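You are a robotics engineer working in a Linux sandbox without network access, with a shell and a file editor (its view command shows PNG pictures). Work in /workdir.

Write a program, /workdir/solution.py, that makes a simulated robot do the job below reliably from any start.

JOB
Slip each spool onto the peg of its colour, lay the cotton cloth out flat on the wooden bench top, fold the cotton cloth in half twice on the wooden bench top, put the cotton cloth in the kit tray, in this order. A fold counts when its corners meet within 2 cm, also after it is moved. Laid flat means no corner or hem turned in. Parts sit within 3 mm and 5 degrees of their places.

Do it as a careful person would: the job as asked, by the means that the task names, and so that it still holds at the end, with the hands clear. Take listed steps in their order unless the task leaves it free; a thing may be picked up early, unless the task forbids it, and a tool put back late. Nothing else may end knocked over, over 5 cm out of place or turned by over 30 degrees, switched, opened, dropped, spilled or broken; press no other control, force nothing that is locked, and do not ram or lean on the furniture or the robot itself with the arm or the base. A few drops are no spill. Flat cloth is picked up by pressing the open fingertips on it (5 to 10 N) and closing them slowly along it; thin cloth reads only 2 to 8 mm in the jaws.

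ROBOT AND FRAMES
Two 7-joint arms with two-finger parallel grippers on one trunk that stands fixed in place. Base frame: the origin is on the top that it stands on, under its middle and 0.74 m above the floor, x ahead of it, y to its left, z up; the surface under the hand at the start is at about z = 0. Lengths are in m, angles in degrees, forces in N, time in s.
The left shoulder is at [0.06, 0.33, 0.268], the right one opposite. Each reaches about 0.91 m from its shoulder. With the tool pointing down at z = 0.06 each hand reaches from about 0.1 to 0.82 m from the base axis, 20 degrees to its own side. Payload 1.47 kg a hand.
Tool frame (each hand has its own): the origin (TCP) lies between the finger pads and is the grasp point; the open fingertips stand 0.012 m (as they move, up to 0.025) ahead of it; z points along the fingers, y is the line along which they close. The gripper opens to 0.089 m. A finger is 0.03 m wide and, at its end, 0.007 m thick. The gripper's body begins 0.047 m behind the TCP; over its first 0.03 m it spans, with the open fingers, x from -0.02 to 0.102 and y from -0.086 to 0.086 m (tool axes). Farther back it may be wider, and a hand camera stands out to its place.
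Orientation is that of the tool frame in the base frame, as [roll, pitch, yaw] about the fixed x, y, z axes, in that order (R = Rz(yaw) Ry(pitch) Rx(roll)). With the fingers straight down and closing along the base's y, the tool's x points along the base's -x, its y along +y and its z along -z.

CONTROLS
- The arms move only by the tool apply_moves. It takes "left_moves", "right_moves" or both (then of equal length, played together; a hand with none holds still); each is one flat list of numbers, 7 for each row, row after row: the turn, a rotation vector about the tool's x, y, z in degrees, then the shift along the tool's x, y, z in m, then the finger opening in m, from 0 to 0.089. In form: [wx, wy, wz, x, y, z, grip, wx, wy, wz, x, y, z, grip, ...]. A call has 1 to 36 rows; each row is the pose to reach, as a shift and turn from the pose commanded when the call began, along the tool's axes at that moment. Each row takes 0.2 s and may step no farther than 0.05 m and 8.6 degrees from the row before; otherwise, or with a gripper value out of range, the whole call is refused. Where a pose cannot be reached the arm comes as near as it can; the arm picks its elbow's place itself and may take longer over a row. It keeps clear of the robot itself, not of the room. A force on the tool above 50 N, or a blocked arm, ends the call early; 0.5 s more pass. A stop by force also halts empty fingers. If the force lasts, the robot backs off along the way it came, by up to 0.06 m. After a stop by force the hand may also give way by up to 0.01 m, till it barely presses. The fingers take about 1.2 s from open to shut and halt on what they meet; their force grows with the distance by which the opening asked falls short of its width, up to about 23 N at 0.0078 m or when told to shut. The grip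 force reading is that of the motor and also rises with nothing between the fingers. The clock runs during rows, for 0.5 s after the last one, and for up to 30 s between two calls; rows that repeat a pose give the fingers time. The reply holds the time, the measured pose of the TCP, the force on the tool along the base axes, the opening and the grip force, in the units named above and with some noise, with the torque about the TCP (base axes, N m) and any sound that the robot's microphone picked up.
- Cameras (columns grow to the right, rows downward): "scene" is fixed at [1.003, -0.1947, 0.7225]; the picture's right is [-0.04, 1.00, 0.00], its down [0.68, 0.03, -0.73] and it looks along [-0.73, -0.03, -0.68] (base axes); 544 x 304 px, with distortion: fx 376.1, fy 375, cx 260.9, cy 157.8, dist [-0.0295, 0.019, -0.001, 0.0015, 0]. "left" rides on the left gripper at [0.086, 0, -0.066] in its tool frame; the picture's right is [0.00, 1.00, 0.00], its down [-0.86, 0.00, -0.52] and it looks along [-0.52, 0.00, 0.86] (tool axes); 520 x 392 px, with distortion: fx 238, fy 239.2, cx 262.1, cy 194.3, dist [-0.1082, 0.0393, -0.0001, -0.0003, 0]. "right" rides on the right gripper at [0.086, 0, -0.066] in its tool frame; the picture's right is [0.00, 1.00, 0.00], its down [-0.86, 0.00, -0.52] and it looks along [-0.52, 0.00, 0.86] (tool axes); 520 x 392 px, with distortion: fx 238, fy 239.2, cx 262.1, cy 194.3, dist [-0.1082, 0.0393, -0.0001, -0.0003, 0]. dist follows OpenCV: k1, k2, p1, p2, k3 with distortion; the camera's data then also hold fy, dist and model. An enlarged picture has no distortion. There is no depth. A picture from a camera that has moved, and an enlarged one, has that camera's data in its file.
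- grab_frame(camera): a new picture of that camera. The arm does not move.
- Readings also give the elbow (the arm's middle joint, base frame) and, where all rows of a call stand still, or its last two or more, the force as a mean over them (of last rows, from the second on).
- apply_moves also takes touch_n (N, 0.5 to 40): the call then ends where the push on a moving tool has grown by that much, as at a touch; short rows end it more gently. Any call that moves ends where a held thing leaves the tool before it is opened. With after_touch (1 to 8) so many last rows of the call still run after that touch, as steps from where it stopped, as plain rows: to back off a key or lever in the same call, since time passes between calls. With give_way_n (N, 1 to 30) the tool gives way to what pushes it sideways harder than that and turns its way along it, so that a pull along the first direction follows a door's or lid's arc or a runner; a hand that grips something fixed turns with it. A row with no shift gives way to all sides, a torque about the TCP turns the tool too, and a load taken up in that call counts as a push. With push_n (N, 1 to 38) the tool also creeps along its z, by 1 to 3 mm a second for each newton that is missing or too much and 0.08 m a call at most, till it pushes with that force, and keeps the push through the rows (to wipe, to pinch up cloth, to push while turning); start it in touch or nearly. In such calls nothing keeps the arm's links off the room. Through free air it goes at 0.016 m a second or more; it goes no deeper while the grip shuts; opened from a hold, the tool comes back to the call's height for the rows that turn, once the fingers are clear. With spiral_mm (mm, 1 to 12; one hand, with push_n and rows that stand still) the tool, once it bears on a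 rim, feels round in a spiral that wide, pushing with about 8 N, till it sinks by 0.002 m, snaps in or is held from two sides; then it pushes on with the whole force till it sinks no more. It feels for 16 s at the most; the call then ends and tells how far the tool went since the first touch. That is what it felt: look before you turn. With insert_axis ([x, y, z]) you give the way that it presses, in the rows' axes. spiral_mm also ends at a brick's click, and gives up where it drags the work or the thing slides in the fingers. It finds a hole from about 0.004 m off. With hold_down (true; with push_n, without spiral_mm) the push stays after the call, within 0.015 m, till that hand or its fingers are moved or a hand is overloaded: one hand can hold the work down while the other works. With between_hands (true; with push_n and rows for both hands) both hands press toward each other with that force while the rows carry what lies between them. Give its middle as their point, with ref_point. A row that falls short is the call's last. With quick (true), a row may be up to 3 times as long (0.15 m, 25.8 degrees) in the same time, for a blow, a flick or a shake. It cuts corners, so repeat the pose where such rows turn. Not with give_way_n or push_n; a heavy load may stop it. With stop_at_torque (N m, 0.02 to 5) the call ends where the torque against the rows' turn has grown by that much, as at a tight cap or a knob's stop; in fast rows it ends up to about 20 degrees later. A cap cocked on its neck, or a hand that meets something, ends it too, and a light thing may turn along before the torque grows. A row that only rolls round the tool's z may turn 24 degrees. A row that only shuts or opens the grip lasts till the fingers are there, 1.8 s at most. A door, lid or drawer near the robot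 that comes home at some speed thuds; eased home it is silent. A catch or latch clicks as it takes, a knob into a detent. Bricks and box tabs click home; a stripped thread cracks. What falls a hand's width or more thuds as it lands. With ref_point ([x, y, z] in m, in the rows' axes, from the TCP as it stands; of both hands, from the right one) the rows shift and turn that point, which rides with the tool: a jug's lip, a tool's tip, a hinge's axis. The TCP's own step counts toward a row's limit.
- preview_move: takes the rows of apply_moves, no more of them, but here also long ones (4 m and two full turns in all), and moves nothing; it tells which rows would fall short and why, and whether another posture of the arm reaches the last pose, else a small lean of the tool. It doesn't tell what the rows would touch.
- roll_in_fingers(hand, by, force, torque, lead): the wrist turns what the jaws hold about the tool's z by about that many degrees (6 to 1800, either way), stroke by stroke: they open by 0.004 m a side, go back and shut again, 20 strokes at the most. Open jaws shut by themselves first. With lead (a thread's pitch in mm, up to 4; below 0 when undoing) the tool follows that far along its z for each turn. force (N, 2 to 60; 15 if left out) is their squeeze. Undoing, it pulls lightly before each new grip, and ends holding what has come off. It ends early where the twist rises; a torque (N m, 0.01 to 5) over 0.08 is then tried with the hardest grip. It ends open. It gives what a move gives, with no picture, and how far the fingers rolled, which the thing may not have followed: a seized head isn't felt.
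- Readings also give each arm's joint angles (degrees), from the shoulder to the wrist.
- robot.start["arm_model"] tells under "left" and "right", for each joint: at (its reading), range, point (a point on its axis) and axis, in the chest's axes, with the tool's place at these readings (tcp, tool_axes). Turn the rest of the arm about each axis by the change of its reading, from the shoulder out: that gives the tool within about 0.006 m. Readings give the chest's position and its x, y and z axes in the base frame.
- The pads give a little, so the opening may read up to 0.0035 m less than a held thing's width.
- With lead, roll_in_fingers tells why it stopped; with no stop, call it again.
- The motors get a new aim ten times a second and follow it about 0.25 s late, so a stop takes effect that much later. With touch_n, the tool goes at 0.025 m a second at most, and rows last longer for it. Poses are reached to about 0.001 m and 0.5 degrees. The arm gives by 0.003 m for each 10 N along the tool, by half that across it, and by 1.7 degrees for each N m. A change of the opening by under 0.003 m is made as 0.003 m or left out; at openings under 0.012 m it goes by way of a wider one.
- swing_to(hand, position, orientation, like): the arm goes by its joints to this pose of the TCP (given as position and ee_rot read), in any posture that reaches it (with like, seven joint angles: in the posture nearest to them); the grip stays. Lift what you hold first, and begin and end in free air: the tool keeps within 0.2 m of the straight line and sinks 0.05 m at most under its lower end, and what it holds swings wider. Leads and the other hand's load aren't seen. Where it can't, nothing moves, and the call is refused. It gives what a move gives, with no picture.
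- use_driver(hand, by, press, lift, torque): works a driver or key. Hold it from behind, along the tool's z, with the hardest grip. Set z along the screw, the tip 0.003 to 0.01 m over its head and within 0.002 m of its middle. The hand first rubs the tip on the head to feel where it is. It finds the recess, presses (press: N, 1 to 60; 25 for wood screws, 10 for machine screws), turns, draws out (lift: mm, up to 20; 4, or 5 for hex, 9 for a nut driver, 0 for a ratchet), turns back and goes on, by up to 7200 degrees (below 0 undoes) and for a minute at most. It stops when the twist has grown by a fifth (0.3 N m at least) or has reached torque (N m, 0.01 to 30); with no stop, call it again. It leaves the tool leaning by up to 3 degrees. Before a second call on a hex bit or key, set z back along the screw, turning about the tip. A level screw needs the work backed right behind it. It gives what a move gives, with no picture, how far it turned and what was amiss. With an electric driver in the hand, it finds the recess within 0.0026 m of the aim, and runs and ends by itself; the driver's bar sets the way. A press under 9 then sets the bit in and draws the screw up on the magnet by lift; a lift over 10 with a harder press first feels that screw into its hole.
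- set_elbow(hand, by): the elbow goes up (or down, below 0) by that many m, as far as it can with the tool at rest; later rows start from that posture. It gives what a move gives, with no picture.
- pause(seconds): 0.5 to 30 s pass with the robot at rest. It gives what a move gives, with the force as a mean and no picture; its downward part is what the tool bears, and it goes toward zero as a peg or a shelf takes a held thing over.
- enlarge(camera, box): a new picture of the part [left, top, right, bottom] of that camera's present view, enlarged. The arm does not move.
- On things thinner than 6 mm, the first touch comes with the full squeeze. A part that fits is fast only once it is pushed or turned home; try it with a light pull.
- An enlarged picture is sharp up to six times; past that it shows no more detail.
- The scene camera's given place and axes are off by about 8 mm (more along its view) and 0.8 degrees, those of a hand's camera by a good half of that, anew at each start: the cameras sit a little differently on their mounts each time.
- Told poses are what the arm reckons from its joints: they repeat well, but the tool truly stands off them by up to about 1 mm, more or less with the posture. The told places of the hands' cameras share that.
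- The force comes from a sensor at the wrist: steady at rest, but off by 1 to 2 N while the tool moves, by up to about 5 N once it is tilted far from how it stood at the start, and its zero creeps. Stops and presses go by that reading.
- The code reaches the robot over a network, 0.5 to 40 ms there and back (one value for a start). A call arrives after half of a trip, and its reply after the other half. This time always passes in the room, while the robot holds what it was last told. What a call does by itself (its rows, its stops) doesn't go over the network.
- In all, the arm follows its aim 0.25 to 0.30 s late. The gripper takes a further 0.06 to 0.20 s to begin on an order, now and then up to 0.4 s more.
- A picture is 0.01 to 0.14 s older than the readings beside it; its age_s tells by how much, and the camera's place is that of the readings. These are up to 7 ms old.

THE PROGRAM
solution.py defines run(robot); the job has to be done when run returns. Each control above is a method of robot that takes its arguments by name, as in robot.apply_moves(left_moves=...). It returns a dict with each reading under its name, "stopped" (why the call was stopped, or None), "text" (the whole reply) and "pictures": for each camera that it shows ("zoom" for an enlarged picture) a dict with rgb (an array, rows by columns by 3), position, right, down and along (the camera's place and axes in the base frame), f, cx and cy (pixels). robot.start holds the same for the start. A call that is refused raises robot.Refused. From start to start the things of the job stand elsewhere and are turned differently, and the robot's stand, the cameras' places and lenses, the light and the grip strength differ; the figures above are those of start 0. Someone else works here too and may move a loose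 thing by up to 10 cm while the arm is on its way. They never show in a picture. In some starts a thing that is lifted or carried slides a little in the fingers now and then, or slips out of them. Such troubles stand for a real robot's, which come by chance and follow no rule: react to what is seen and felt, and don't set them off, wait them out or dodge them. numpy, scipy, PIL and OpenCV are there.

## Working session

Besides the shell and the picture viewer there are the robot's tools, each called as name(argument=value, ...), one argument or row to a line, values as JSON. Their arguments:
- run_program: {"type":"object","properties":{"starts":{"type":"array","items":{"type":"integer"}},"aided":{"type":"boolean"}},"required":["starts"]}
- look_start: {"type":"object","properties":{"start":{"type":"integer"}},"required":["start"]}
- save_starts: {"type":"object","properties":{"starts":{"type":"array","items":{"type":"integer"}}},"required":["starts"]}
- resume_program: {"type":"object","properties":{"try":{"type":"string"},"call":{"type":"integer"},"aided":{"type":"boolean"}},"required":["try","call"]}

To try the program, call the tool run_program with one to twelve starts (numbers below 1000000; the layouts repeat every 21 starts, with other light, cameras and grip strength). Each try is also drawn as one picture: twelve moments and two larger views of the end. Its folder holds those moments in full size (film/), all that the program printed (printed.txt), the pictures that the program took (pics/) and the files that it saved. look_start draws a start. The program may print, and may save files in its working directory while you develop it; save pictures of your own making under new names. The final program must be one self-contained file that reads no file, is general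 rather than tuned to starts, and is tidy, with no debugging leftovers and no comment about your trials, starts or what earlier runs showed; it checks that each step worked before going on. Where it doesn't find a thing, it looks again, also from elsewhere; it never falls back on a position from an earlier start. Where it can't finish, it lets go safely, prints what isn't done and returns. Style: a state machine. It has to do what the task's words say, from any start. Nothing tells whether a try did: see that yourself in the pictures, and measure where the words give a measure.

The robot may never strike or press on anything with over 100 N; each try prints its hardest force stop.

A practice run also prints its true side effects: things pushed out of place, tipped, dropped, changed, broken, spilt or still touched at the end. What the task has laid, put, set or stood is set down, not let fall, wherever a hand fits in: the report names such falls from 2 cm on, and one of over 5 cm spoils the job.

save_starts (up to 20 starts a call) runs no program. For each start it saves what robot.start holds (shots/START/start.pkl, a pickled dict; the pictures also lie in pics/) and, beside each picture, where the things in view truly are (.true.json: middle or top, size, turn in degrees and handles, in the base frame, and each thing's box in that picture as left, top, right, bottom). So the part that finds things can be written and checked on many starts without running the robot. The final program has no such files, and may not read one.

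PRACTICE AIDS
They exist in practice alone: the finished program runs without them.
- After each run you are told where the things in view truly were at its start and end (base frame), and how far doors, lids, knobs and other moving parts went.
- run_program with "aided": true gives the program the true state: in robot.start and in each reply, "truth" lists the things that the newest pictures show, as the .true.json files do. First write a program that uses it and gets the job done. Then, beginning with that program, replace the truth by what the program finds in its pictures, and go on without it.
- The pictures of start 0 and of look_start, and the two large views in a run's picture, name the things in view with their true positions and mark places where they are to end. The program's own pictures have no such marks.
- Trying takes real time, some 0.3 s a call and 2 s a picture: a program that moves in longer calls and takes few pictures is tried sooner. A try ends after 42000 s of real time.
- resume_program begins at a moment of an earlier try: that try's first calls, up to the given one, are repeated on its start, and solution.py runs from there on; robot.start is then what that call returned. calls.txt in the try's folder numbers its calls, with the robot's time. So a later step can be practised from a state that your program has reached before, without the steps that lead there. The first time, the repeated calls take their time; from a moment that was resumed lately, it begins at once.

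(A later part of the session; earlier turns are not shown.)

```bash
cd /workdir; wc -l src/*.py; cat src/h_folds.py
```

```text
   466 src/a_arms.py
   233 src/b_sight.py
   129 src/c_kit.py
   168 src/d_outline.py
   146 src/e_bench.py
   138 src/f_spools.py
   348 src/g_cloth.py
   286 src/h_folds.py
   137 src/i_job.py
  2051 total


# ---------------------------------------------------------------- folding and stowing

def ends_of(corners):
    """The rear and the front corners of a rectangle, each as a dict by hand."""
    pairs = min((np.roll(corners, k, axis=0) for k in range(4)), key=lambda c: unit(c[0] + c[1] - c[2] - c[3])[0]).reshape(2, 2, 2)
    return [dict(zip(('right', 'left'), sorted(pair, key=lambda corner: corner[1]))) for pair in pairs]


def sideways(tips, z, heading=90, tilt=52, roll=0, toe=0, **more):
    """Waypoints for tilted hands that point at each other, `heading` running from the right one to the left one.

    Without roll, one finger of each lies above the other, and the cameras are on the side where the held cloth trails.
    Tilt and toe may be given for each hand.
    """
    ways = {}
    for h, tilt, toe in zip(HANDS, np.broadcast_to(tilt, 2), np.broadcast_to(toe, 2)):
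        yaw, lean = heading - 90 - SIDE[h] * (roll + toe), tilt * towards(heading - 90 - SIDE[h] * (90 + toe))
        ways[h] = dict(p=[*tips[h], z] - finger_reach(0) * tool_axes(yaw, *lean)[:, 2], yaw=yaw, lean=lean, **more)
    return ways


def held(span, setting, **more):
    """Waypoints for hands that hold an edge of the cloth between them: its middle, its heading, the roll, two tilts and two toes."""
    x, y, z, heading, roll, *angles = setting
    tips = {h: [x, y] + SIDE[h] * towards(heading) * span / 2 for h in HANDS}
    return sideways(tips, z, heading, angles[:2], roll, angles[2:], grip=0.0, **more)


class Brink:
    """Layers of cloth stay in register if they are clamped by their faces, so their end is slid out over the bench's front edge."""
    FINGER_LINE = 0.021
    DEEP = 0.022
    TOE = 6
    JAWS, JAMMED = 0.08, 0.006

    def __init__(self, rig, place, fingers):
        self.rig, self.place, self.fingers = rig, place, fingers
        self.sides = dict.fromkeys(HANDS, 0.0)

    def stick_out(self, corner):
        return corner[0] - self.rig.front

    @staticmethod
    def wanted(length):
        """How far a cloth folded to this length is to stick out. Of four layers, the shortest ends further back than of two."""
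        return 0.025 if length > 0.75 * SIZE else 0.028

    def ends(self, corners, length):
        """The rear and front corners of a cloth of about this length. Those that droop over the edge are placed as if they did not."""
        rear, front = ends_of(corners)
        for h in HANDS:
            seen = dist(front[h], rear[h])
            if self.stick_out(front[h]) < 0.003:
                self.sides[h] = seen
            known = self.sides[h] if abs(self.sides[h] - length) < 0.02 else length + 0.002
            front[h] = rear[h] + unit(front[h] - rear[h]) * max(seen, known)
        return rear, front

    def ready(self, rear, front, tries):
        """Whether both corners stick out far enough, and not too far. An end that stays slanted is accepted after a few tries."""
        errors = [self.stick_out(front[h]) - self.wanted(dist(front[h], rear[h])) for h in HANDS]
        return min(errors) > -0.005 - 0.001 * tries and max(errors) < 0.007 + 0.005 * tries

    def ideal(self, lane, length):
        """The rear and front corners of a cloth folded to this length, with its end sticking out."""
        x = self.rig.front + self.wanted(length)
        return [{h: np.array([x - back, lane + SIDE[h] * SIZE / 4]) for h in HANDS} for back in (length, 0)]

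    def bring(self, rear, front):
        """Slides the folded cloth till its front end sticks out evenly."""
        end, length = middle_of(front), dist(middle_of(front), middle_of(rear))
        run = unit(end - middle_of(rear) + length * perp(unit(front['right'] - front['left'])))
        out, inset = self.stick_out(end), max(0.065, self.stick_out(end) + 0.035)
        spot = end - inset * run
        slant = abs((front['left'] - front['right']) @ run)
        shift = self.wanted(length) + max(slant / 2 - 0.003, 0) - out + inset * (run[0] - 1)
        for hand, yaw in itertools.product(HANDS[::-1], (180, 90, 270)):
            way = dict(tip=[*spot, 0.012], yaw=yaw + bearing(run), lean=(0, 0), grip=OPEN)
            if self.fingers.slide({hand: way}, {hand: [dict(by=[shift, 0, 0], yaw=yaw, step=0.006, rows=4)]}):
                self.place.cloth_at = self.place.cloth_at + [shift, 0]
                return
        raise Trouble('the end of the cloth is out of reach')

    def tips(self, front):
        return {h: np.array([self.rig.front + self.FINGER_LINE, front[h][1] - SIDE[h] * self.DEEP]) for h in HANDS}

    def stages(self, front):
        """The waypoints for clamping these corners: hover, slip the fingers over them, shut.

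        Reach permitting, the fingers go in further at first, so that the lower ones rise straight up and unbend a corner that droops.
        """
        def at(out, aside, z, grip=self.JAWS, **more):
            return sideways({h: tips[h] + [out, SIDE[h] * max(aside, inmost[h])] for h in HANDS}, z, toe=self.TOE, grip=grip, **more)

        tips = self.tips(front)
        inmost = {h: min(1.4 * self.place.strain(h, tips[h], 0, 0.782) - 0.022, 0) for h in HANDS}
        enter = in_turn(at(0.015, 0.035, -0.01), at(0.003, 0.028, -0.01, step=0.01), at(0.003, -0.022, -0.01, step=0.013))
        return at(0.025, 0.04, 0.073), enter, in_turn(at(0, 0, 0.003, 0.03, rows=6), at(0, 0, 0.003, 0.0))

    def clamp(self, front, *stages):
        """Clamps these corners, if the stages can follow. Returns whether it did."""
        rig = self.rig
        hover, enter, shut = self.stages(front)
        if not rig.reach(hover, enter, shut, *stages):
            return False
        try:
            rig.go(enter, touch_n=12)
            self.fingers.carry(shut)
            if max(map(rig.width, HANDS)) > self.JAMMED:
                raise Trouble('a corner is doubled up between the fingers')
        except Trouble:
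            rig.move({h: [dict(grip=self.JAWS), enter[h][0], hover[h]] for h in HANDS})
            raise
        return True

    def allows(self, front, *stages):
        hover, *more = self.stages(front)
        state = self.rig.stance(hover)
        return bool(state and self.rig.can(*more, *stages, state=state))

    @staticmethod
    def release(heading, out, up):
        """Opens the fingers and draws the lower ones out from under the cloth."""
        return {h: [dict(grip=0.018), dict(by=[*(out * SIDE[h] * towards(heading)), up], step=0.01), dict(by=[0, 0, 0.065])] for h in HANDS}


class Folding:
    """The two folds."""
    DRAW_DOWN = [(0.235, 0.195, 0), (0.145, 0.168, 0), (0.085, 0.125, 3), (0.015, 0.048, 10), (0, 0.028, 10)]
    TURN_OVER = [(0.003, 0.012), (0.06, 0.024), (0.2, 0.065), (0.35, 0.114), (0.5, 0.162),
                 (0.56, 0.162), (0.7, 0.117), (0.82, 0.079), (0.94, 0.04), (1, 0.0195)]
    SLUMP = 0.004

    def __init__(self, rig, place, fingers, brink):
        self.rig, self.place, self.fingers, self.brink = rig, place, fingers, brink

    def first(self, corners):
        """Pinches the cloth up along its middle line and draws the hanging halves onto the bench, to lie square to its front edge.

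        If it can be done, the front half goes underneath: its corners curl downwards and so do not catch on the bench.
        """
        rig, fingers = self.rig, self.fingers
        middles = (corners + np.roll(corners, 1, axis=0)) / 2
        lines = sorted(((middles[k], middles[k - 2]) for k in range(4)), key=lambda ends: (ends[0] - ends[1]) @ [1, -2])
        lanes = list(itertools.islice(filter(self.workable, self.place.lanes(SIZE + 0.012, SIZE / 4 + 0.01)), 3))
        off = both(dict(grip=0.02), dict(by=[0, 0.035, 0.008], rows=3), dict(z=0.12, lean=(0, 0), ease=True))
        for left, right in lines[:3]:
            across, middle, span = unit(left - right), (left + right) / 2, dist(left, right) - 0.032
            heading = bearing(across) % 360
            stances = fingers.stances({h: fingers.grips(h, middle + SIDE[h] * across * span / 2, heading + 90, 0.045) for h in HANDS})
            for slant, lane, ways in itertools.product((0, 25, 35), lanes, stances):
                centre = np.array([rig.front - 0.012 - SIZE / 2, lane])
                lift, lay = self.draw_down(middle, heading, span - 0.003, {h: ways[h]['yaw'] - heading for h in HANDS}, centre, slant)
                if rig.reach(fingers.hover(ways), fingers.descent(ways), lift, lay, off):
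                    fingers.pinch(ways, {h: -0.004 * SIDE[h] * across for h in HANDS})
                    fingers.carry(lift)
                    fingers.carry(lay)
                    rig.move(off)
                    self.place.cloth_at = centre
                    return
        raise Trouble('there is no way to make the first fold')

    def draw_down(self, middle, heading, span, yaws, centre, slant):
        """One stage that lifts the middle line and turns it square to the front edge, and one that lays the halves down to the left.

        With a slant, the left hand keeps its wrist away from the right arm.
        """
        def at(to_go):
            return centre + [0, SIZE / 4 - 0.01 - to_go]

        start, top = at(self.DRAW_DOWN[0][0]), self.DRAW_DOWN[0][1] + 0.015
        lift = [abreast(middle + (start - middle) * share ** 2, heading + (180 - heading) * share, span, top, yaws, grip=0.0, step=0.028, ease=True)
                for share in np.linspace(0, 1, 2 + int(abs(180 - heading) / 15))]
        lay = [abreast(at(to_go), 180, span, z, yaws, lean=(0, -lean), step=0.022, ease=True, rows=1 if k else 5)
               for k, (to_go, z, lean) in enumerate(self.DRAW_DOWN)]
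        for step in lift[1:] + lay[:-2] if slant else ():
            step['left']['lean'] = 0, -slant
        return in_turn(*lift), in_turn(*lay)

    def workable(self, lane):
        """Whether the second fold can be made in this lane, even if the cloth lies a little off."""
        ends = (self.brink.ideal(lane + off, SIZE + 0.008) for off in (-0.012, 0.012))
        return all(any(self.brink.allows(front, *stages) for stages in self.turn_overs(rear, front)) for rear, front in ends)

    def turn_overs(self, rear, front):
        """Ways to turn the clamped end over onto the rear end and let go of it."""
        brink = self.brink
        first = brink.tips(front)
        last = {h: rear[h] + [brink.stick_out(front[h]) - brink.FINGER_LINE, -SIDE[h] * (brink.DEEP + 0.003)] for h in HANDS}
        for bulge, tilt in itertools.product((12, 0), (48, 42, 36)):
            path = [sideways({h: first[h] + k * (last[h] - first[h]) for h in HANDS}, z, tilt=52 + bulge * np.sin(np.pi * k) + (tilt - 52) * k,
                             roll=180 * k, toe=brink.TOE * (1 - k), grip=0.0, step=0.018) for k, z in self.TURN_OVER]
            yield in_turn(*path), brink.release(90, 0.035, 0.013)

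    def dragged(self, corner):
        """How far forward this corner of the lower half has been dragged, as the right hand sees it shortly before landing."""
        return np.clip(rear_edge(self.place.eyes.wide('right'), corner) - corner[0], 0.0, 0.022)

    def second(self, rear, front):
        for path, release in self.turn_overs(rear, front):
            if self.brink.clamp(front, path, release):
                self.fingers.carry({h: own[:-2] for h, own in path.items()})
                landings = [{h: [dict(way, by=[shift, 0, 0]) for way in own[-2:]] for h, own in path.items()}
                            for shift in (self.SLUMP + self.dragged(rear['right']), self.SLUMP, 0)]
                self.fingers.carry(next((landing for landing in landings if self.rig.can(landing, release)), landings[-1]))
                self.rig.move(release)
                self.place.cloth_at = middle_of(rear) + [SIZE / 4, 0]
                return
        raise Trouble('there is no way to make the second fold')


class Stowing:
    """Turns the folded cloth so that its open end sticks out, clamps all layers there, and lays it in the tray."""
    LIFT = [(0.001, 0.012, 0, 52, Brink.TOE), (0.01, 0.024, 8, 52, Brink.TOE), (0.08, 0.11, 50, 58, 0), (0.15, 0.19, 90, 60, 0)]
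    LAY = [(0.19, 0.24), (0.19, 0.18), (0.15, 0.135), (0.1, 0.1), (0.05, 0.065), (0.015, 0.04), (0, 0.025)]
    LAG = 13

    def __init__(self, rig, place, fingers, brink):
        self.rig, self.place, self.fingers, self.brink = rig, place, fingers, brink

    def workable(self, lane):
        """Whether the cloth can be taken to the tray from this lane, even if it lies a little off."""
        brink = self.brink
        fronts = (brink.ideal(lane + off, SIZE / 2)[1] for off in (-0.01, 0.01))
        return all(brink.allows(front) and any(brink.allows(front, *stages) for stages in self.journeys(front)) for front in fronts)

    def turn_round(self, rear, front):
        rig, centre = self.rig, (middle_of(rear) + middle_of(front)) / 2
        askew = bearing(middle_of(front) - middle_of(rear))
        for lane in filter(self.workable, self.place.lanes(SIZE / 2 + 0.012, SIZE / 4 + 0.01, centre[1])[:10]):
            pivot = np.array([rig.front - 0.155, self.place.lanes(0.29, 0.13, lane)[0]])
            end = np.array([rig.front - SIZE / 4 - 0.005, lane])
            for hand, sense in itertools.product(HANDS[::-1], (1, -1)):
                yaw = 90 * round(rig.arm[hand].azimuth(pivot) / 90) + 180 - 90 * sense
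                way = dict(tip=[*centre, 0.014], yaw=yaw + askew, lean=(0, 0), grip=OPEN)
                path = [dict(by=[*(pivot - centre), 0], yaw=yaw, step=0.009), *(dict(yaw=yaw + sense * (turn + self.LAG), rows=10) for turn in (55, 118, 180)),
                        dict(by=[*(end - pivot), 0], step=0.008)]
                if self.fingers.slide({hand: way}, {hand: path}):
                    self.place.cloth_at = end
                    return
        raise Trouble('there is no way to turn the folded cloth round')

    def layings(self, span):
        """Ways to lay the hanging cloth in the large compartment, as the first and the last setting of the hands.

        The squarest and most central come first; the later ones leave the right hand more room.
        """
        rig, tray, (run, height) = self.rig, self.place.tray, self.LAY[0]
        square = (bearing(tray.along) - 45) % 90 + 45
        headings = sorted((abs(askew) / 6 + abs(axis + askew - 90) / 30, axis + askew)
                          for axis in (square - 90, square, square + 90) for askew in (0, 8, -8, 15, -15))
        bays = tray.bay + np.array([[0, 0], [0.016, -0.008], [-0.008, -0.018], [0.026, -0.016]])
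        for bay, (_, heading), (roll, rolled) in itertools.product(bays, headings[:7], ((140, 180), (90, 0))):
            start, end = (bay + (SIZE / 4 - 0.008 - to_go) * towards(heading - 90 + rolled) for to_go in (run, 0))
            lasts = (np.array([*end, self.LAY[-1][1], heading, rolled, left, right, 0, 0]) for right in (24, 32, 42) for left in (46, 34))
            for last in itertools.islice((last for last in lasts if rig.stance(held(span, last), spare=0.004)), 4):
                left, right = last[5:7]
                firsts = (np.array([*start, height, heading, roll, *angles])
                          for angles in ((left, right, 0, 0), (left, 50, 0, 20), (left, 40, 0, -25), (left, 55, 0, -45), (60, 50, 30, 20)))
                for first in itertools.islice((first for first in firsts if rig.stance(held(span, first), spare=0.01)), 2):
                    yield first, last

    def journeys(self, front):
        """Ways to carry the clamped cloth to the tray, lay it down and let go of it."""
        tips, (run, height) = self.brink.tips(front), self.LAY[0]
        (x, y), span = middle_of(tips), dist(*tips.values()) - 0.006
        lift = [[x - back, y, z, 90, roll, tilt, tilt, toe, toe] for back, z, roll, tilt, toe in self.LIFT]
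        for first, last in self.layings(span):
            top = np.array([*lift[-1][:2], height, 90, first[4], 52, 52, 0, 0])
            over = [top + np.r_[[k] * 5, [min(2 * k, 1)] * 4] * (first - top) for k in np.linspace(0, 1, 5)]
            lay = [np.insert(np.delete(last + to_go / run * (first - last), 2), 2, z) for to_go, z in self.LAY]
            yield (in_turn(*(held(span, setting, step=0.021) for setting in lift + over)),
                   in_turn(*(held(span, setting, step=0.016, rows=1 if k else 6) for k, setting in enumerate(lay))),
                   self.brink.release(last[3], 0.027, 0.027))

    def stow(self, front):
        for journey, lay, release in self.journeys(front):
            if self.brink.clamp(front, journey, lay, release):
                self.fingers.carry(journey)
                self.place.cloth_at = self.place.tray.bay
                self.fingers.carry(lay)
                self.rig.move(release)
                return
        raise Trouble('there is no way to carry the cloth to the tray')
```

```bash
cd /workdir; cat src/g_cloth.py
```

```text
# ---------------------------------------------------------------- laying the cloth flat

Grip = collections.namedtuple('Grip', 'cost way state')
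Spot = collections.namedtuple('Spot', 'place outward deeper jaws')
Spot.__doc__ = """Where to pinch, the heading from there out over the hem, the shift for a second try, and the opening of the fingers."""


def middle_of(pair):
    return (pair['left'] + pair['right']) / 2


def abreast(middle, heading, span, z, yaws, **more):
    """Waypoints for both hands, `span` apart along `heading` (from right to left); yaws count from that heading."""
    return {h: dict(p=[*(middle + SIDE[h] * towards(heading) * span / 2), z], yaw=heading + yaws[h], **more) for h in HANDS}


def in_turn(*steps):
    return {hand: [step[hand] for step in steps] for hand in steps[0]}


def both(*ways):
    return {hand: list(ways) for hand in HANDS}


class Fingers:
    """Pinching cloth up from the bench, sliding it along under pressed fingertips, and letting go of it."""
    JAWS = 0.05
    ONE_LAYER = 0.0014
    GLIDE = 0.028

    def __init__(self, rig, place):
        self.rig, self.place = rig, place

    def grips(self, hand, spot, closing, jaws=JAWS, skews=(0,)):
        """The ways to stand the open fingers on this spot, closing along this heading, each with its cost and the arm's state."""
        found, azimuth = [], self.rig.arm[hand].azimuth(spot)
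        for side, skew, lean in itertools.product((90, -90), skews, (0, 12, -12, 24, -24)):
            yaw = closing + side + skew
            way = dict(tip=[*(spot + 0.008 * np.sign(lean) * towards(yaw)), 0.008], yaw=yaw, lean=lean * towards(yaw), grip=jaws)
            pose = self.rig.pose_at(hand, way)
            q = self.rig.posture(hand, pose)
            if q is not None:
                found.append(Grip(abs(lean) / 12 + abs(skew) / 12 + abs(wrap(yaw - azimuth - 180)) / 200, way, (pose, q)))
        return found

    def stances(self, grips):
        """The safe ways to use one of these grips for each hand at once, the cheapest for each set of yaws."""
        rig, found = self.rig, set()
        for picks in sorted(itertools.product(*grips.values()), key=lambda picks: sum(grip.cost for grip in picks)):
            ways = {hand: grip.way for hand, grip in zip(grips, picks)}
            yaws = tuple(way['yaw'] for way in ways.values())
            if yaws not in found and rig.gap_in({hand: grip.state for hand, grip in zip(grips, picks)}) > -0.003:
                state = rig.stance(self.hover(ways))
                if state and rig.can(self.descent(ways), state=state):
                    found.add(yaws)
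                    yield ways

    @staticmethod
    def hover(ways):
        return {hand: at_height(way, 0.075, ease=True) for hand, way in ways.items()}

    @staticmethod
    def descent(ways):
        return {hand: [at_height(way, way['tip'][2] + 0.014), way] for hand, way in ways.items()}

    def pinch(self, ways, deeper):
        """From above these waypoints, pinches the cloth up. A hand that stays empty tries again, shifted by `deeper`."""
        rig = self.rig
        for _ in range(3):
            rig.go(self.descent(ways))
            rig.move({h: [dict(rows=5), dict(grip=0.0)] for h in ways}, push_n=7)
            if any(rig.width(h) > 0.018 for h in ways):
                rig.move({h: [dict(rows=2, grip=rig.width(h) * (rig.width(h) > 0.018)), dict(grip=0.0)] for h in ways}, push_n=7)
            rig.move({h: dict(by=[0, 0, 0.014], grip=0.0, rows=2) for h in ways})
            ways = {h: dict(way, tip=np.add(way['tip'], [*deeper[h], 0]), grip=way['grip'] + 0.006)
                    for h, way in ways.items() if rig.width(h) < self.ONE_LAYER}
            if not ways:
                return
            rig.move({h: [dict(grip=way['grip']), at_height(way, 0.03)] for h, way in ways.items()})
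        raise Trouble('the fingers did not get hold of the cloth')

    def carry(self, ways):
        self.rig.go(ways)
        if any(map(self.rig.empty, ways)):
            raise Trouble('the cloth slipped out of the fingers')

    def slide(self, ways, paths, glides=None):
        """Presses the fingertips on the cloth at these waypoints and takes it along the paths. Returns whether they could.

        Glides are made first, just above the cloth.
        """
        rig, hover = self.rig, self.hover(ways)
        descent = {hand: own + (glides[hand] if glides else []) for hand, own in self.descent(ways).items()}
        paths = {hand: [dict(rows=5), *path, dict(rows=2)] for hand, path in paths.items()}
        off = {hand: [dict(by=[0, 0, 0.02]), dict(z=0.11, ease=True)] for hand in ways}
        stages = descent, paths, off
        if not (rig.reach(hover, *stages) if len(ways) == 2 else self.place.alone(*hover.popitem(), *stages)):
            return False
        rig.go(descent)
        rig.go(paths, push_n=5)
        rig.go(off)
        return True

    def stroke(self, corners, centre, pull=0.0):
        """Strokes a corner for each of these hands outwards, presses it down and pulls it this far. Returns whether they could."""
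        out = {h: unit(corner - centre) for h, corner in corners.items()}
        grips = {h: self.grips(h, corners[h] + (pull - 0.01) * out[h], bearing(out[h]) + 90, 0.0, (0, 60, -60)) for h in out}
        glides, paths = ({h: [dict(by=[*(length * out[h]), 0], step=step)] for h in out} for length, step in ((self.GLIDE, 0.01), (pull, 0.003)))
        alone = ({h: grip.way} for h in out for grip in sorted(grips[h], key=lambda grip: grip.cost))
        return any(self.slide({h: dict(way, by=[*(-(self.GLIDE + pull) * out[h]), 0]) for h, way in ways.items()}, paths, glides)
                   for ways in (self.stances(grips) if len(out) == 2 else alone))

    def let_go(self, home):
        """Lowers whatever cloth is still held onto the bench, opens the fingers and lifts the hands off."""
        rig = self.rig
        shut = [hand for hand in HANDS if rig.grip[hand] < 0.004]

        def attempt(*choices, **options):
            for ways in choices:
                with contextlib.suppress(Trouble):
                    return rig.move({hand: ways for hand in shut}, **options)

        if shut:
            middle = np.mean([rig.position(hand) for hand in shut], axis=0)
            if middle[2] > 0.12:
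                attempt(*([dict(by=[*(share * (home - middle[:2])), 0], ease=True), dict(z=0.08, ease=True)] for share in (1, 0.5, 0)))
            attempt(dict(z=0.036, step=0.005, ease=True), touch_n=5)
            rig.open(shut, 0.02)
            for hand in shut:
                with contextlib.suppress(Trouble):
                    rig.move({hand: dict(by=-0.04 * rig.axes(hand)[:, 2])})
        rig.rise(HANDS, 0.12)


class Spreading:
    """Hangs the cloth from the corners of a hem and draws it onto the bench till that hem is past the front edge.

    Let go there, the hem falls open by its own weight; then the cloth is slid back onto the bench.
    """
    TAUT = 0.327
    BEYOND = 0.023
    DEPTH = SIZE + 0.014
    THIN = 0.04

    def __init__(self, rig, place, fingers):
        self.rig, self.place, self.fingers = rig, place, fingers
        self.laid = self.drawn = False
        self.area, self.stale = 0.0, 0
        self.dice = np.random.default_rng(0)

    def lanes(self):
        return self.place.lanes(self.DEPTH, SIZE / 2)

    def home(self):
        return np.array([self.rig.front - self.DEPTH / 2, self.lanes()[0]])

    def expect_layers(self):
        """After a fold that failed, the corners of the outline are several layers thick, so a fresh grip comes first."""
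        self.area, self.stale = SIZE ** 2, 4

    @staticmethod
    def spot(corner, first):
        """The spot for the first or the second corner of a hem."""
        bisector, turn = bearing(corner.inward + corner.onward), 45 if first else -45
        inset = 0.014 if corner.clean > 0.4 else 0.022
        return Spot(corner.place + inset * towards(bisector - turn) + (Fingers.JAWS / 2 + 0.005) * towards(bisector + turn),
                    bisector + turn + 180, 0.005 * towards(bisector), Fingers.JAWS)

    def top_layer(self, cloth):
        """Two spots some way apart within the outline, for light pinches that take only what lies on top."""
        inner = cloth.inner(0.022)
        axis = np.linalg.eigh(np.cov(cloth.outline.T))[1][:, 1]
        for turn in (0, 40, -40) if len(inner) else ():
            along, aside = towards(bearing(axis) + turn), self.dice.uniform(-0.06, 0.06)
            places = [inner[np.linalg.norm(inner - cloth.centre - aside * perp(along) - k * along, axis=1).argmin()] for k in (-0.115, 0.115)]
            yield [Spot(place, bearing(along) - 90, 0.004 * unit(cloth.centre - place), self.THIN) for place in places]

    def choices(self, cloth):
        """Pairs of spots to hang the cloth from, as (worth, first, second), the best first.

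        A nearly flat cloth is taken by its worst corners. The longer it has not opened up, the more a fresh grip is worth.
        """
        def sideways(a, b):
            forward, sideward = perp(unit(a.place - b.place))
            return 0.3 * self.laid * (abs(sideward) - max(forward, 0))

        nearly = cloth.area > (0.85 if self.stale else 0.96) * SIZE ** 2
        hems = nearly and cloth.flawed_hems() or cloth.hems()
        pairs = [(worth + sideways(a, b), self.spot(a, True), self.spot(b, False)) for worth, a, b in hems]
        if self.stale and not nearly:
            pairs += [(1 + 0.6 * self.stale, *spots) for spots in self.top_layer(cloth)]
        return sorted((pair for pair in pairs if max(spot.place[0] for spot in pair[1:]) < self.rig.front - 0.005), key=lambda pair: -pair[0])

    def spread(self, cloth, skip):
        """Lays the cloth by the likeliest pair of spots; if both hands cannot get at it, draws one corner nearer."""
        self.stale = 0 if cloth.area > self.area + 0.01 else self.stale + 1
        self.area = cloth.area
        pairs = self.choices(cloth)
        for worth, a, b in pairs[skip:7]:
            if self.drawn or self.laid or skip or worth > pairs[0][0] - 0.25:
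                if dist(a.place, b.place) > 0.15 and any(self.lay_by(*share) for share in self.shares(a, b)):
                    self.stale = -1 if a.jaws == self.THIN else self.stale
                    return
        home, pulls = self.home(), []
        for _, a, b in sorted(cloth.hems(), key=lambda hem: -hem[0])[:1]:
            ends = self.shares(a, b)[0][1]
            for hand in sorted(HANDS, key=lambda h: -self.awkward(h, ends[h].place)):
                pulls.append((ends[hand], ends[hand] is a, home + [-0.02, 0.14 * SIDE[hand]]))
        pulls += [(corner, True, home) for corner in sorted(cloth.corners(), key=lambda corner: -corner.clean)]
        pulls.sort(key=lambda pull: unit(pull[2] - pull[0].place) @ unit(pull[0].place - cloth.centre) < -0.1)
        if not any(self.draw(*pull) for pull in pulls if pull[0].place[0] < self.rig.front):
            raise Trouble('no corner of the cloth is in reach')

    def awkward(self, hand, place):
        return self.place.strain(hand, place, 0.26, 0.6) + self.place.strain(OTHER[hand], place, 0.28, np.inf)

    @staticmethod
    def shares(a, b):
        """The ways to share out the ends of a hem between the hands, each with the heading that the hem then faces."""
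        leftwards = unit(b.place - a.place)[1]
        ways = [(leftwards + 0.35, 0, dict(left=b, right=a)), (-leftwards - 0.35, 180, dict(left=a, right=b))]
        return [way[1:] for way in sorted(ways, key=lambda way: -way[0]) if way[0] > -0.95]

    def hoist(self, ways, middle, span, yaws):
        """From these pinches up into the hang, turning the line between the hands on the way."""
        tips = {h: np.array(ways[h]['tip'][:2]) for h in HANDS}
        heading = 90 + wrap(bearing(tips['left'] - tips['right']) - 90)
        first, last = np.array([*middle_of(tips), heading, dist(*tips.values())]), np.array([*middle, 90, span])
        steps = [{h: dict(z=0.1, grip=0.0, ease=True) for h in HANDS}]
        for share in np.linspace(0, 1, 3 + int(abs(heading - 90) / 40))[1:]:
            x, y, turned, apart = first + share * (last - first)
            own = {h: yaws[h] - (1 - share) * wrap(yaws[h] + heading - ways[h]['yaw']) for h in HANDS}
            steps.append(abreast(np.array([x, y]), turned, apart, 0.1 + 0.275 * share ** 0.6, own, lean=(0, 0), ease=True))
        return in_turn(*steps)

    def lay_by(self, facing, spots):
        """Lays the cloth by these two spots. Returns whether the hands could get at them.

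        Only a cloth that hangs wide and long is let go past the edge: a bunched one could pull itself off the bench.
        """
        rig, fingers = self.rig, self.fingers
        span = np.clip(dist(spots['left'].place, spots['right'].place) - 0.008, 0.155, 0.29)
        grips = {h: fingers.grips(h, spot.place, spot.outward, spot.jaws, (0, 25, -25)) for h, spot in spots.items()}
        stretch = {'left': dict(by=[0, 0.345 - span, 0], ease=True)}
        off = both(dict(grip=0.03, rows=3), dict(by=[0.012, 0, 0.035], step=0.015), dict(z=0.11, ease=True))
        for ways, lane in ((ways, lane) for ways in itertools.islice(fingers.stances(grips), 14) for lane in self.lanes()[:7:3]):
            yaws = {h: ways[h]['yaw'] + facing - spots[h].outward - 90 for h in HANDS}
            hang = self.hoist(ways, [rig.front - 0.27, lane + (span - self.TAUT) / 2], span, yaws)
            stages = fingers.descent(ways), hang, stretch, self.lay_path(lane, yaws, self.TAUT, self.BEYOND), off
            if rig.reach(fingers.hover(ways), *stages):
                break
        else:
            return False
        fingers.pinch(ways, {h: spot.deeper for h, spot in spots.items()})
        fingers.carry(hang)
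        for force in (1.2, 2.5):
            if span < 0.3:
                rig.move({'left': dict(by=[0, 0.345 - span, 0], ease=True)}, touch_n=force)
                span = dist(rig.position('left'), rig.position('right'))
        ample = span * self.depth(span, yaws) > 0.65 * SIZE ** 2 or span > 0.32 and self.area > 0.55 * SIZE ** 2
        ends = (self.BEYOND, -0.07) if ample else (-0.07, -0.12)
        paths = [self.lay_path(lane, yaws, span - 0.003, beyond, lean) for beyond in ends for lean in (22, 10)]
        fingers.carry(next((path for path in paths if rig.can(path, off)), paths[0]))
        rig.move(off)
        self.place.cloth_at, self.laid, self.drawn = np.array([rig.front - 0.15, lane]), True, False
        return True

    def depth(self, span, yaws):
        """How far down the held cloth hangs. If the fixed camera sees it edge on, it is first turned towards that camera."""
        def turned(angle):
            centre = middle[:2] + [span / 2 * abs(towards(angle)[1]), 0]
            return abreast(centre, 90 + angle, span - 0.004, 0.375, yaws, lean=(0, 0), step=0.02, ease=True)

        rig, view = self.rig, self.place.eyes.scene()
        middle = middle_of({h: rig.position(h) for h in HANDS})
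        aside = bearing(view.position - middle)
        for angle in np.copysign((40, 30, 20), aside) if 60 < abs(aside) < 125 else ():
            if rig.can(turned(angle), turned(0)):
                self.fingers.carry(in_turn(turned(angle), dict.fromkeys(HANDS, dict(rows=8))))
                view = self.place.eyes.scene()
                break
        return hanging_depth(view, *(rig.position(h) + fingertips(rig.pose(h)) for h in HANDS))

    def lay_path(self, lane, yaws, span, beyond, lean=22):
        """From the hang down onto the bench, till the fingertips are this far beyond its front edge."""
        def at(x, z, lean, **more):
            return abreast(np.array([x, lane]), 90, span, z, yaws, lean=(lean, 0), ease=True, **more)

        end = self.rig.front + beyond - 0.009
        start = max(end - 0.345, 0.285)
        return in_turn(at(start, 0.365, 0, step=0.025), at(start, 0.365, 0, rows=6), at(start + 0.02, 0.335, 0, step=0.02),
                       at(start + 0.07, 0.305, 0, step=0.025), at(end - 0.03, 0.075, lean, step=0.035), at(end, 0.032, lean, step=0.015))

    def draw(self, corner, first, target):
        """Draws a corner towards the target with one hand."""
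        rig, fingers = self.rig, self.fingers
        inward = unit(corner.inward + corner.onward)
        spots = [self.spot(corner, first)[:2], self.spot(corner, not first)[:2], (corner.place + 0.03 * inward, bearing(inward) + 90)]
        t = unit(target - corner.place)
        end = corner.place + t * np.clip(0.6 * dist(target, corner.place), 0.1, 0.28)
        turn = np.clip(wrap(bearing(t) - bearing(-inward)), -50, 50)
        options = [(grip.cost + 0.5 * rank, hand, grip.way) for rank, spot in enumerate(spots) for hand in HANDS for grip in fingers.grips(hand, *spot)]
        for (_, hand, way), share in itertools.product(sorted(options, key=lambda option: option[0]), (1, 0)):
            yaw = way['yaw'] + share * turn
            path = {hand: [dict(z=0.07, grip=0.0, step=0.02, ease=True),
                           dict(p=[*(end - 0.04 * t), 0.07], yaw=yaw, lean=(0, 0), step=0.025, ease=True),
                           dict(p=[*end, 0.031], step=0.02, ease=True)]}
            if self.place.alone(hand, fingers.hover({hand: way})[hand], fingers.descent({hand: way}), path):
                fingers.pinch({hand: way}, {hand: 0.005 * inward})
                rig.go(path)
                rig.move({hand: [dict(grip=0.025, rows=2), dict(z=0.11, ease=True)]})
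                self.place.cloth_at, self.laid, self.drawn = (self.place.cloth_at + end) / 2, False, True
                return True
        return False

    def hauls(self, cloth):
        """How far each of the rear corners has to go back for the whole cloth to fit on the bench."""
        ahead = np.array([cloth.outline[np.argmax(cloth.outline @ [-1, SIDE[h]]), 0] for h in HANDS]) - self.rig.front + self.DEPTH
        return dict(zip(HANDS, ahead if np.ptp(ahead) < 0.04 else [ahead.mean()] * 2))

    def haul(self, cloth):
        """Slides a cloth that hangs over the front edge back onto the bench, by its rear corners."""
        rig, shifts = self.rig, self.hauls(cloth)
        extra = max(0.015 - min(shifts.values()), 0)
        for inset, turn in itertools.product((0.025, 0.045), (0, 60, -60)):
            inner, ways, paths = cloth.inner(inset), {}, {}
            for h in HANDS if len(inner) else ():
                spot, by = inner[np.argmax(inner @ [-1, SIDE[h]])], [-shifts[h] - extra, 0.002 * SIDE[h]]
                yaw = rig.arm[h].azimuth(spot) + 180 + SIDE[h] * turn
                leans = [rig.arm[h].ease(np.array([*place, 0.03, yaw, 0, 0, 0]), 21)[4:6] for place in (spot, spot + by)]
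                ways[h] = dict(tip=[*spot, 0.008], yaw=yaw, lean=max(leans, key=np.linalg.norm), grip=0.012)
                paths[h] = [dict(by=[*by, 0], step=0.008)]
            if ways and any(self.fingers.slide({h: ways[h] for h in hands}, {h: paths[h] for h in hands})
                            for hands in [HANDS] + [[h] for h in HANDS] * (inset > 0.03 and turn < 0)):
                self.place.cloth_at = self.place.cloth_at - [sum(shifts.values()) / 4, 0]
                return
        raise Trouble('the rear of the cloth is out of reach')

    def smooth(self, corners):
        """Strokes the curl out of the corners, two at a time. Those of the shorter diagonal are drawn apart, to square the cloth."""
        long, short = sorted((corners[::2], corners[1::2]), key=lambda ends: -dist(*ends))
        for ends, pull in ((long, 0.0), (short, min(0.7 * (dist(*long) - dist(*short)) + 0.002, 0.012))):
            ends = sorted(ends, key=lambda corner: -corner[1])
            if not self.fingers.stroke(dict(zip(HANDS, ends)), corners.mean(0), pull):
                for corner in ends:
                    any(self.fingers.stroke({hand: corner}, corners.mean(0)) for hand in HANDS[::-1])
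```

```bash
cd /workdir; cat src/i_job.py
```

```text
# ---------------------------------------------------------------- the state machine

class Job:
    """Each state is a method that returns the name of the next state; a step with the cloth returns nothing and is followed by 'inspect'."""
    LIMITS = dict(survey=3, mount_spools=12, feel_edge=6, inspect=160, spread=45, haul=40, smooth=12, fold_once=8, bring_out=24,
                  fold_twice=8, turn_round=6, stow=6, finish=2)
    SHAPES = dict(spread=((0.34, 0.38), (0.342, 0.38), 0.014), flat=((0.342, 0.38), (0.342, 0.38), 0.009),
                  strip=((0.165, 0.186), (0.34, 0.372), 0.02), packet=((0.16, 0.19), (0.16, 0.192), 0.02),
                  stowed=((0.13, 0.195), (0.155, 0.205), 0.025))
    PATIENCE = 8

    def __init__(self, robot):
        self.rig = Rig(robot)
        self.place = Workplace(self.rig)
        self.fingers = Fingers(self.rig, self.place)
        self.spreading, self.brink = (part(self.rig, self.place, self.fingers) for part in (Spreading, Brink))
        self.folding, self.stowing = (part(self.rig, self.place, self.fingers, self.brink) for part in (Folding, Stowing))
        self.visits = collections.Counter()
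        self.cloth = self.corners = self.ends = None
        self.form, self.failures, self.steps = 'spread', 0, []
        self.done = dict.fromkeys(('spools on their pegs', 'cloth folded twice', 'cloth in the tray'), False)

    def survey(self):
        self.place.survey(aside=0.03 * (self.visits['survey'] - 1))
        return 'mount_spools'

    def mount_spools(self):
        view = self.place.see_tray(wide=self.visits['mount_spools'] > 3)
        tray, spools = self.place.tray, Spools(self.rig, self.place)
        empty = [colour for colour in tray.colours if colour not in tray.filled]
        self.done['spools on their pegs'] = not empty
        if not empty:
            return 'feel_edge'
        if not tray.loose:
            spools.stand_up(view, empty[0])
        while tray.loose:
            spools.mount(tray.loose.pop(0))
        return 'mount_spools'

    def feel_edge(self):
        self.place.feel_front()
        return 'inspect'

    def inspect(self):
        """Looks at the cloth, checks that it has the form that the step before was to give it, and picks the next step."""
        self.cloth = self.place.see_cloth(0.17 if self.form in ('packet', 'stowed') else 0.25, 0 if self.spreading.laid else None)
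        self.place.mind_tray()
        tray, folded = self.place.tray, self.form not in ('spread', 'flat')
        overhangs, inside = self.cloth.outline[:, 0].max() > self.rig.front - 0.003, tray.holds(self.cloth.outline)
        if self.form == 'packet' and tray.distance(self.cloth.centre) < 0.04:
            self.form = 'stowed'
        self.corners = self.cloth.rectangle(*self.SHAPES[self.form], droop=0.02 * (overhangs and folded))
        if self.corners is None or self.failures >= 3 or self.form == 'stowed' and not inside:
            if folded:
                self.spreading.expect_layers()
            self.form, self.corners = 'spread', None
        self.done.update({'cloth folded twice': self.form in ('packet', 'stowed'), 'cloth in the tray': inside})
        if self.form == 'stowed':
            return 'finish'
        return self.after_folding() if self.form in ('strip', 'packet') else self.before_folding(overhangs)

    def before_folding(self, overhangs):
        if overhangs and self.failures < 2 and self.steps[-2:] != ['haul'] * 2 and max(self.spreading.hauls(self.cloth).values()) > -0.03:
            return 'haul'
        return 'spread' if self.corners is None else 'fold_once' if self.form == 'flat' else 'smooth'

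    def after_folding(self):
        self.ends = self.brink.ends(self.corners, SIZE if self.form == 'strip' else SIZE / 2)
        if self.steps[-1] == 'fold_twice':
            return 'turn_round'
        if not self.brink.ready(*self.ends, tries=self.steps[-2:].count('bring_out')):
            return 'bring_out'
        return 'fold_twice' if self.form == 'strip' else 'stow'

    def spread(self):
        self.spreading.spread(self.cloth, skip=self.failures % 3)

    def haul(self):
        self.spreading.haul(self.cloth)

    def smooth(self):
        self.spreading.smooth(self.corners)
        self.form = 'flat'

    def fold_once(self):
        self.folding.first(self.corners)
        self.form = 'strip'

    def bring_out(self):
        self.brink.bring(*self.ends)

    def fold_twice(self):
        self.folding.second(*self.ends)
        self.form = 'packet'

    def turn_round(self):
        self.stowing.turn_round(*self.ends)

    def stow(self):
        self.stowing.stow(self.ends[1])

    def finish(self):
        self.rig.reach({hand: self.place.parked(hand) for hand in HANDS})
        return 'end'

    def recover(self, state):
        """Lets go of what is held, and returns the state to go on with."""
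        early = state in ('survey', 'mount_spools', 'feel_edge')
        with contextlib.suppress(Trouble):
            if early:
                self.rig.rise(HANDS, 0.13)
            else:
                self.failures += 1
                self.fingers.let_go(self.spreading.home())
        return state if early or state == 'finish' else 'inspect'

    def run(self):
        state = 'survey'
        while self.visits[state] < self.LIMITS.get(state, 0) and self.failures < self.PATIENCE:
            self.visits[state] += 1
            try:
                following = getattr(self, state)()
                if following is None:
                    self.steps.append(state)
                    self.failures = 0
                state = following or 'inspect'
            except Trouble as trouble:
                print(f'{state}: {trouble}')
                state = self.recover(state)
        missing = [part for part, done in self.done.items() if not done]
        print('Not done: ' + ', '.join(missing) if missing else 'The job is done.')


def run(robot):
    Job(robot).run()
```

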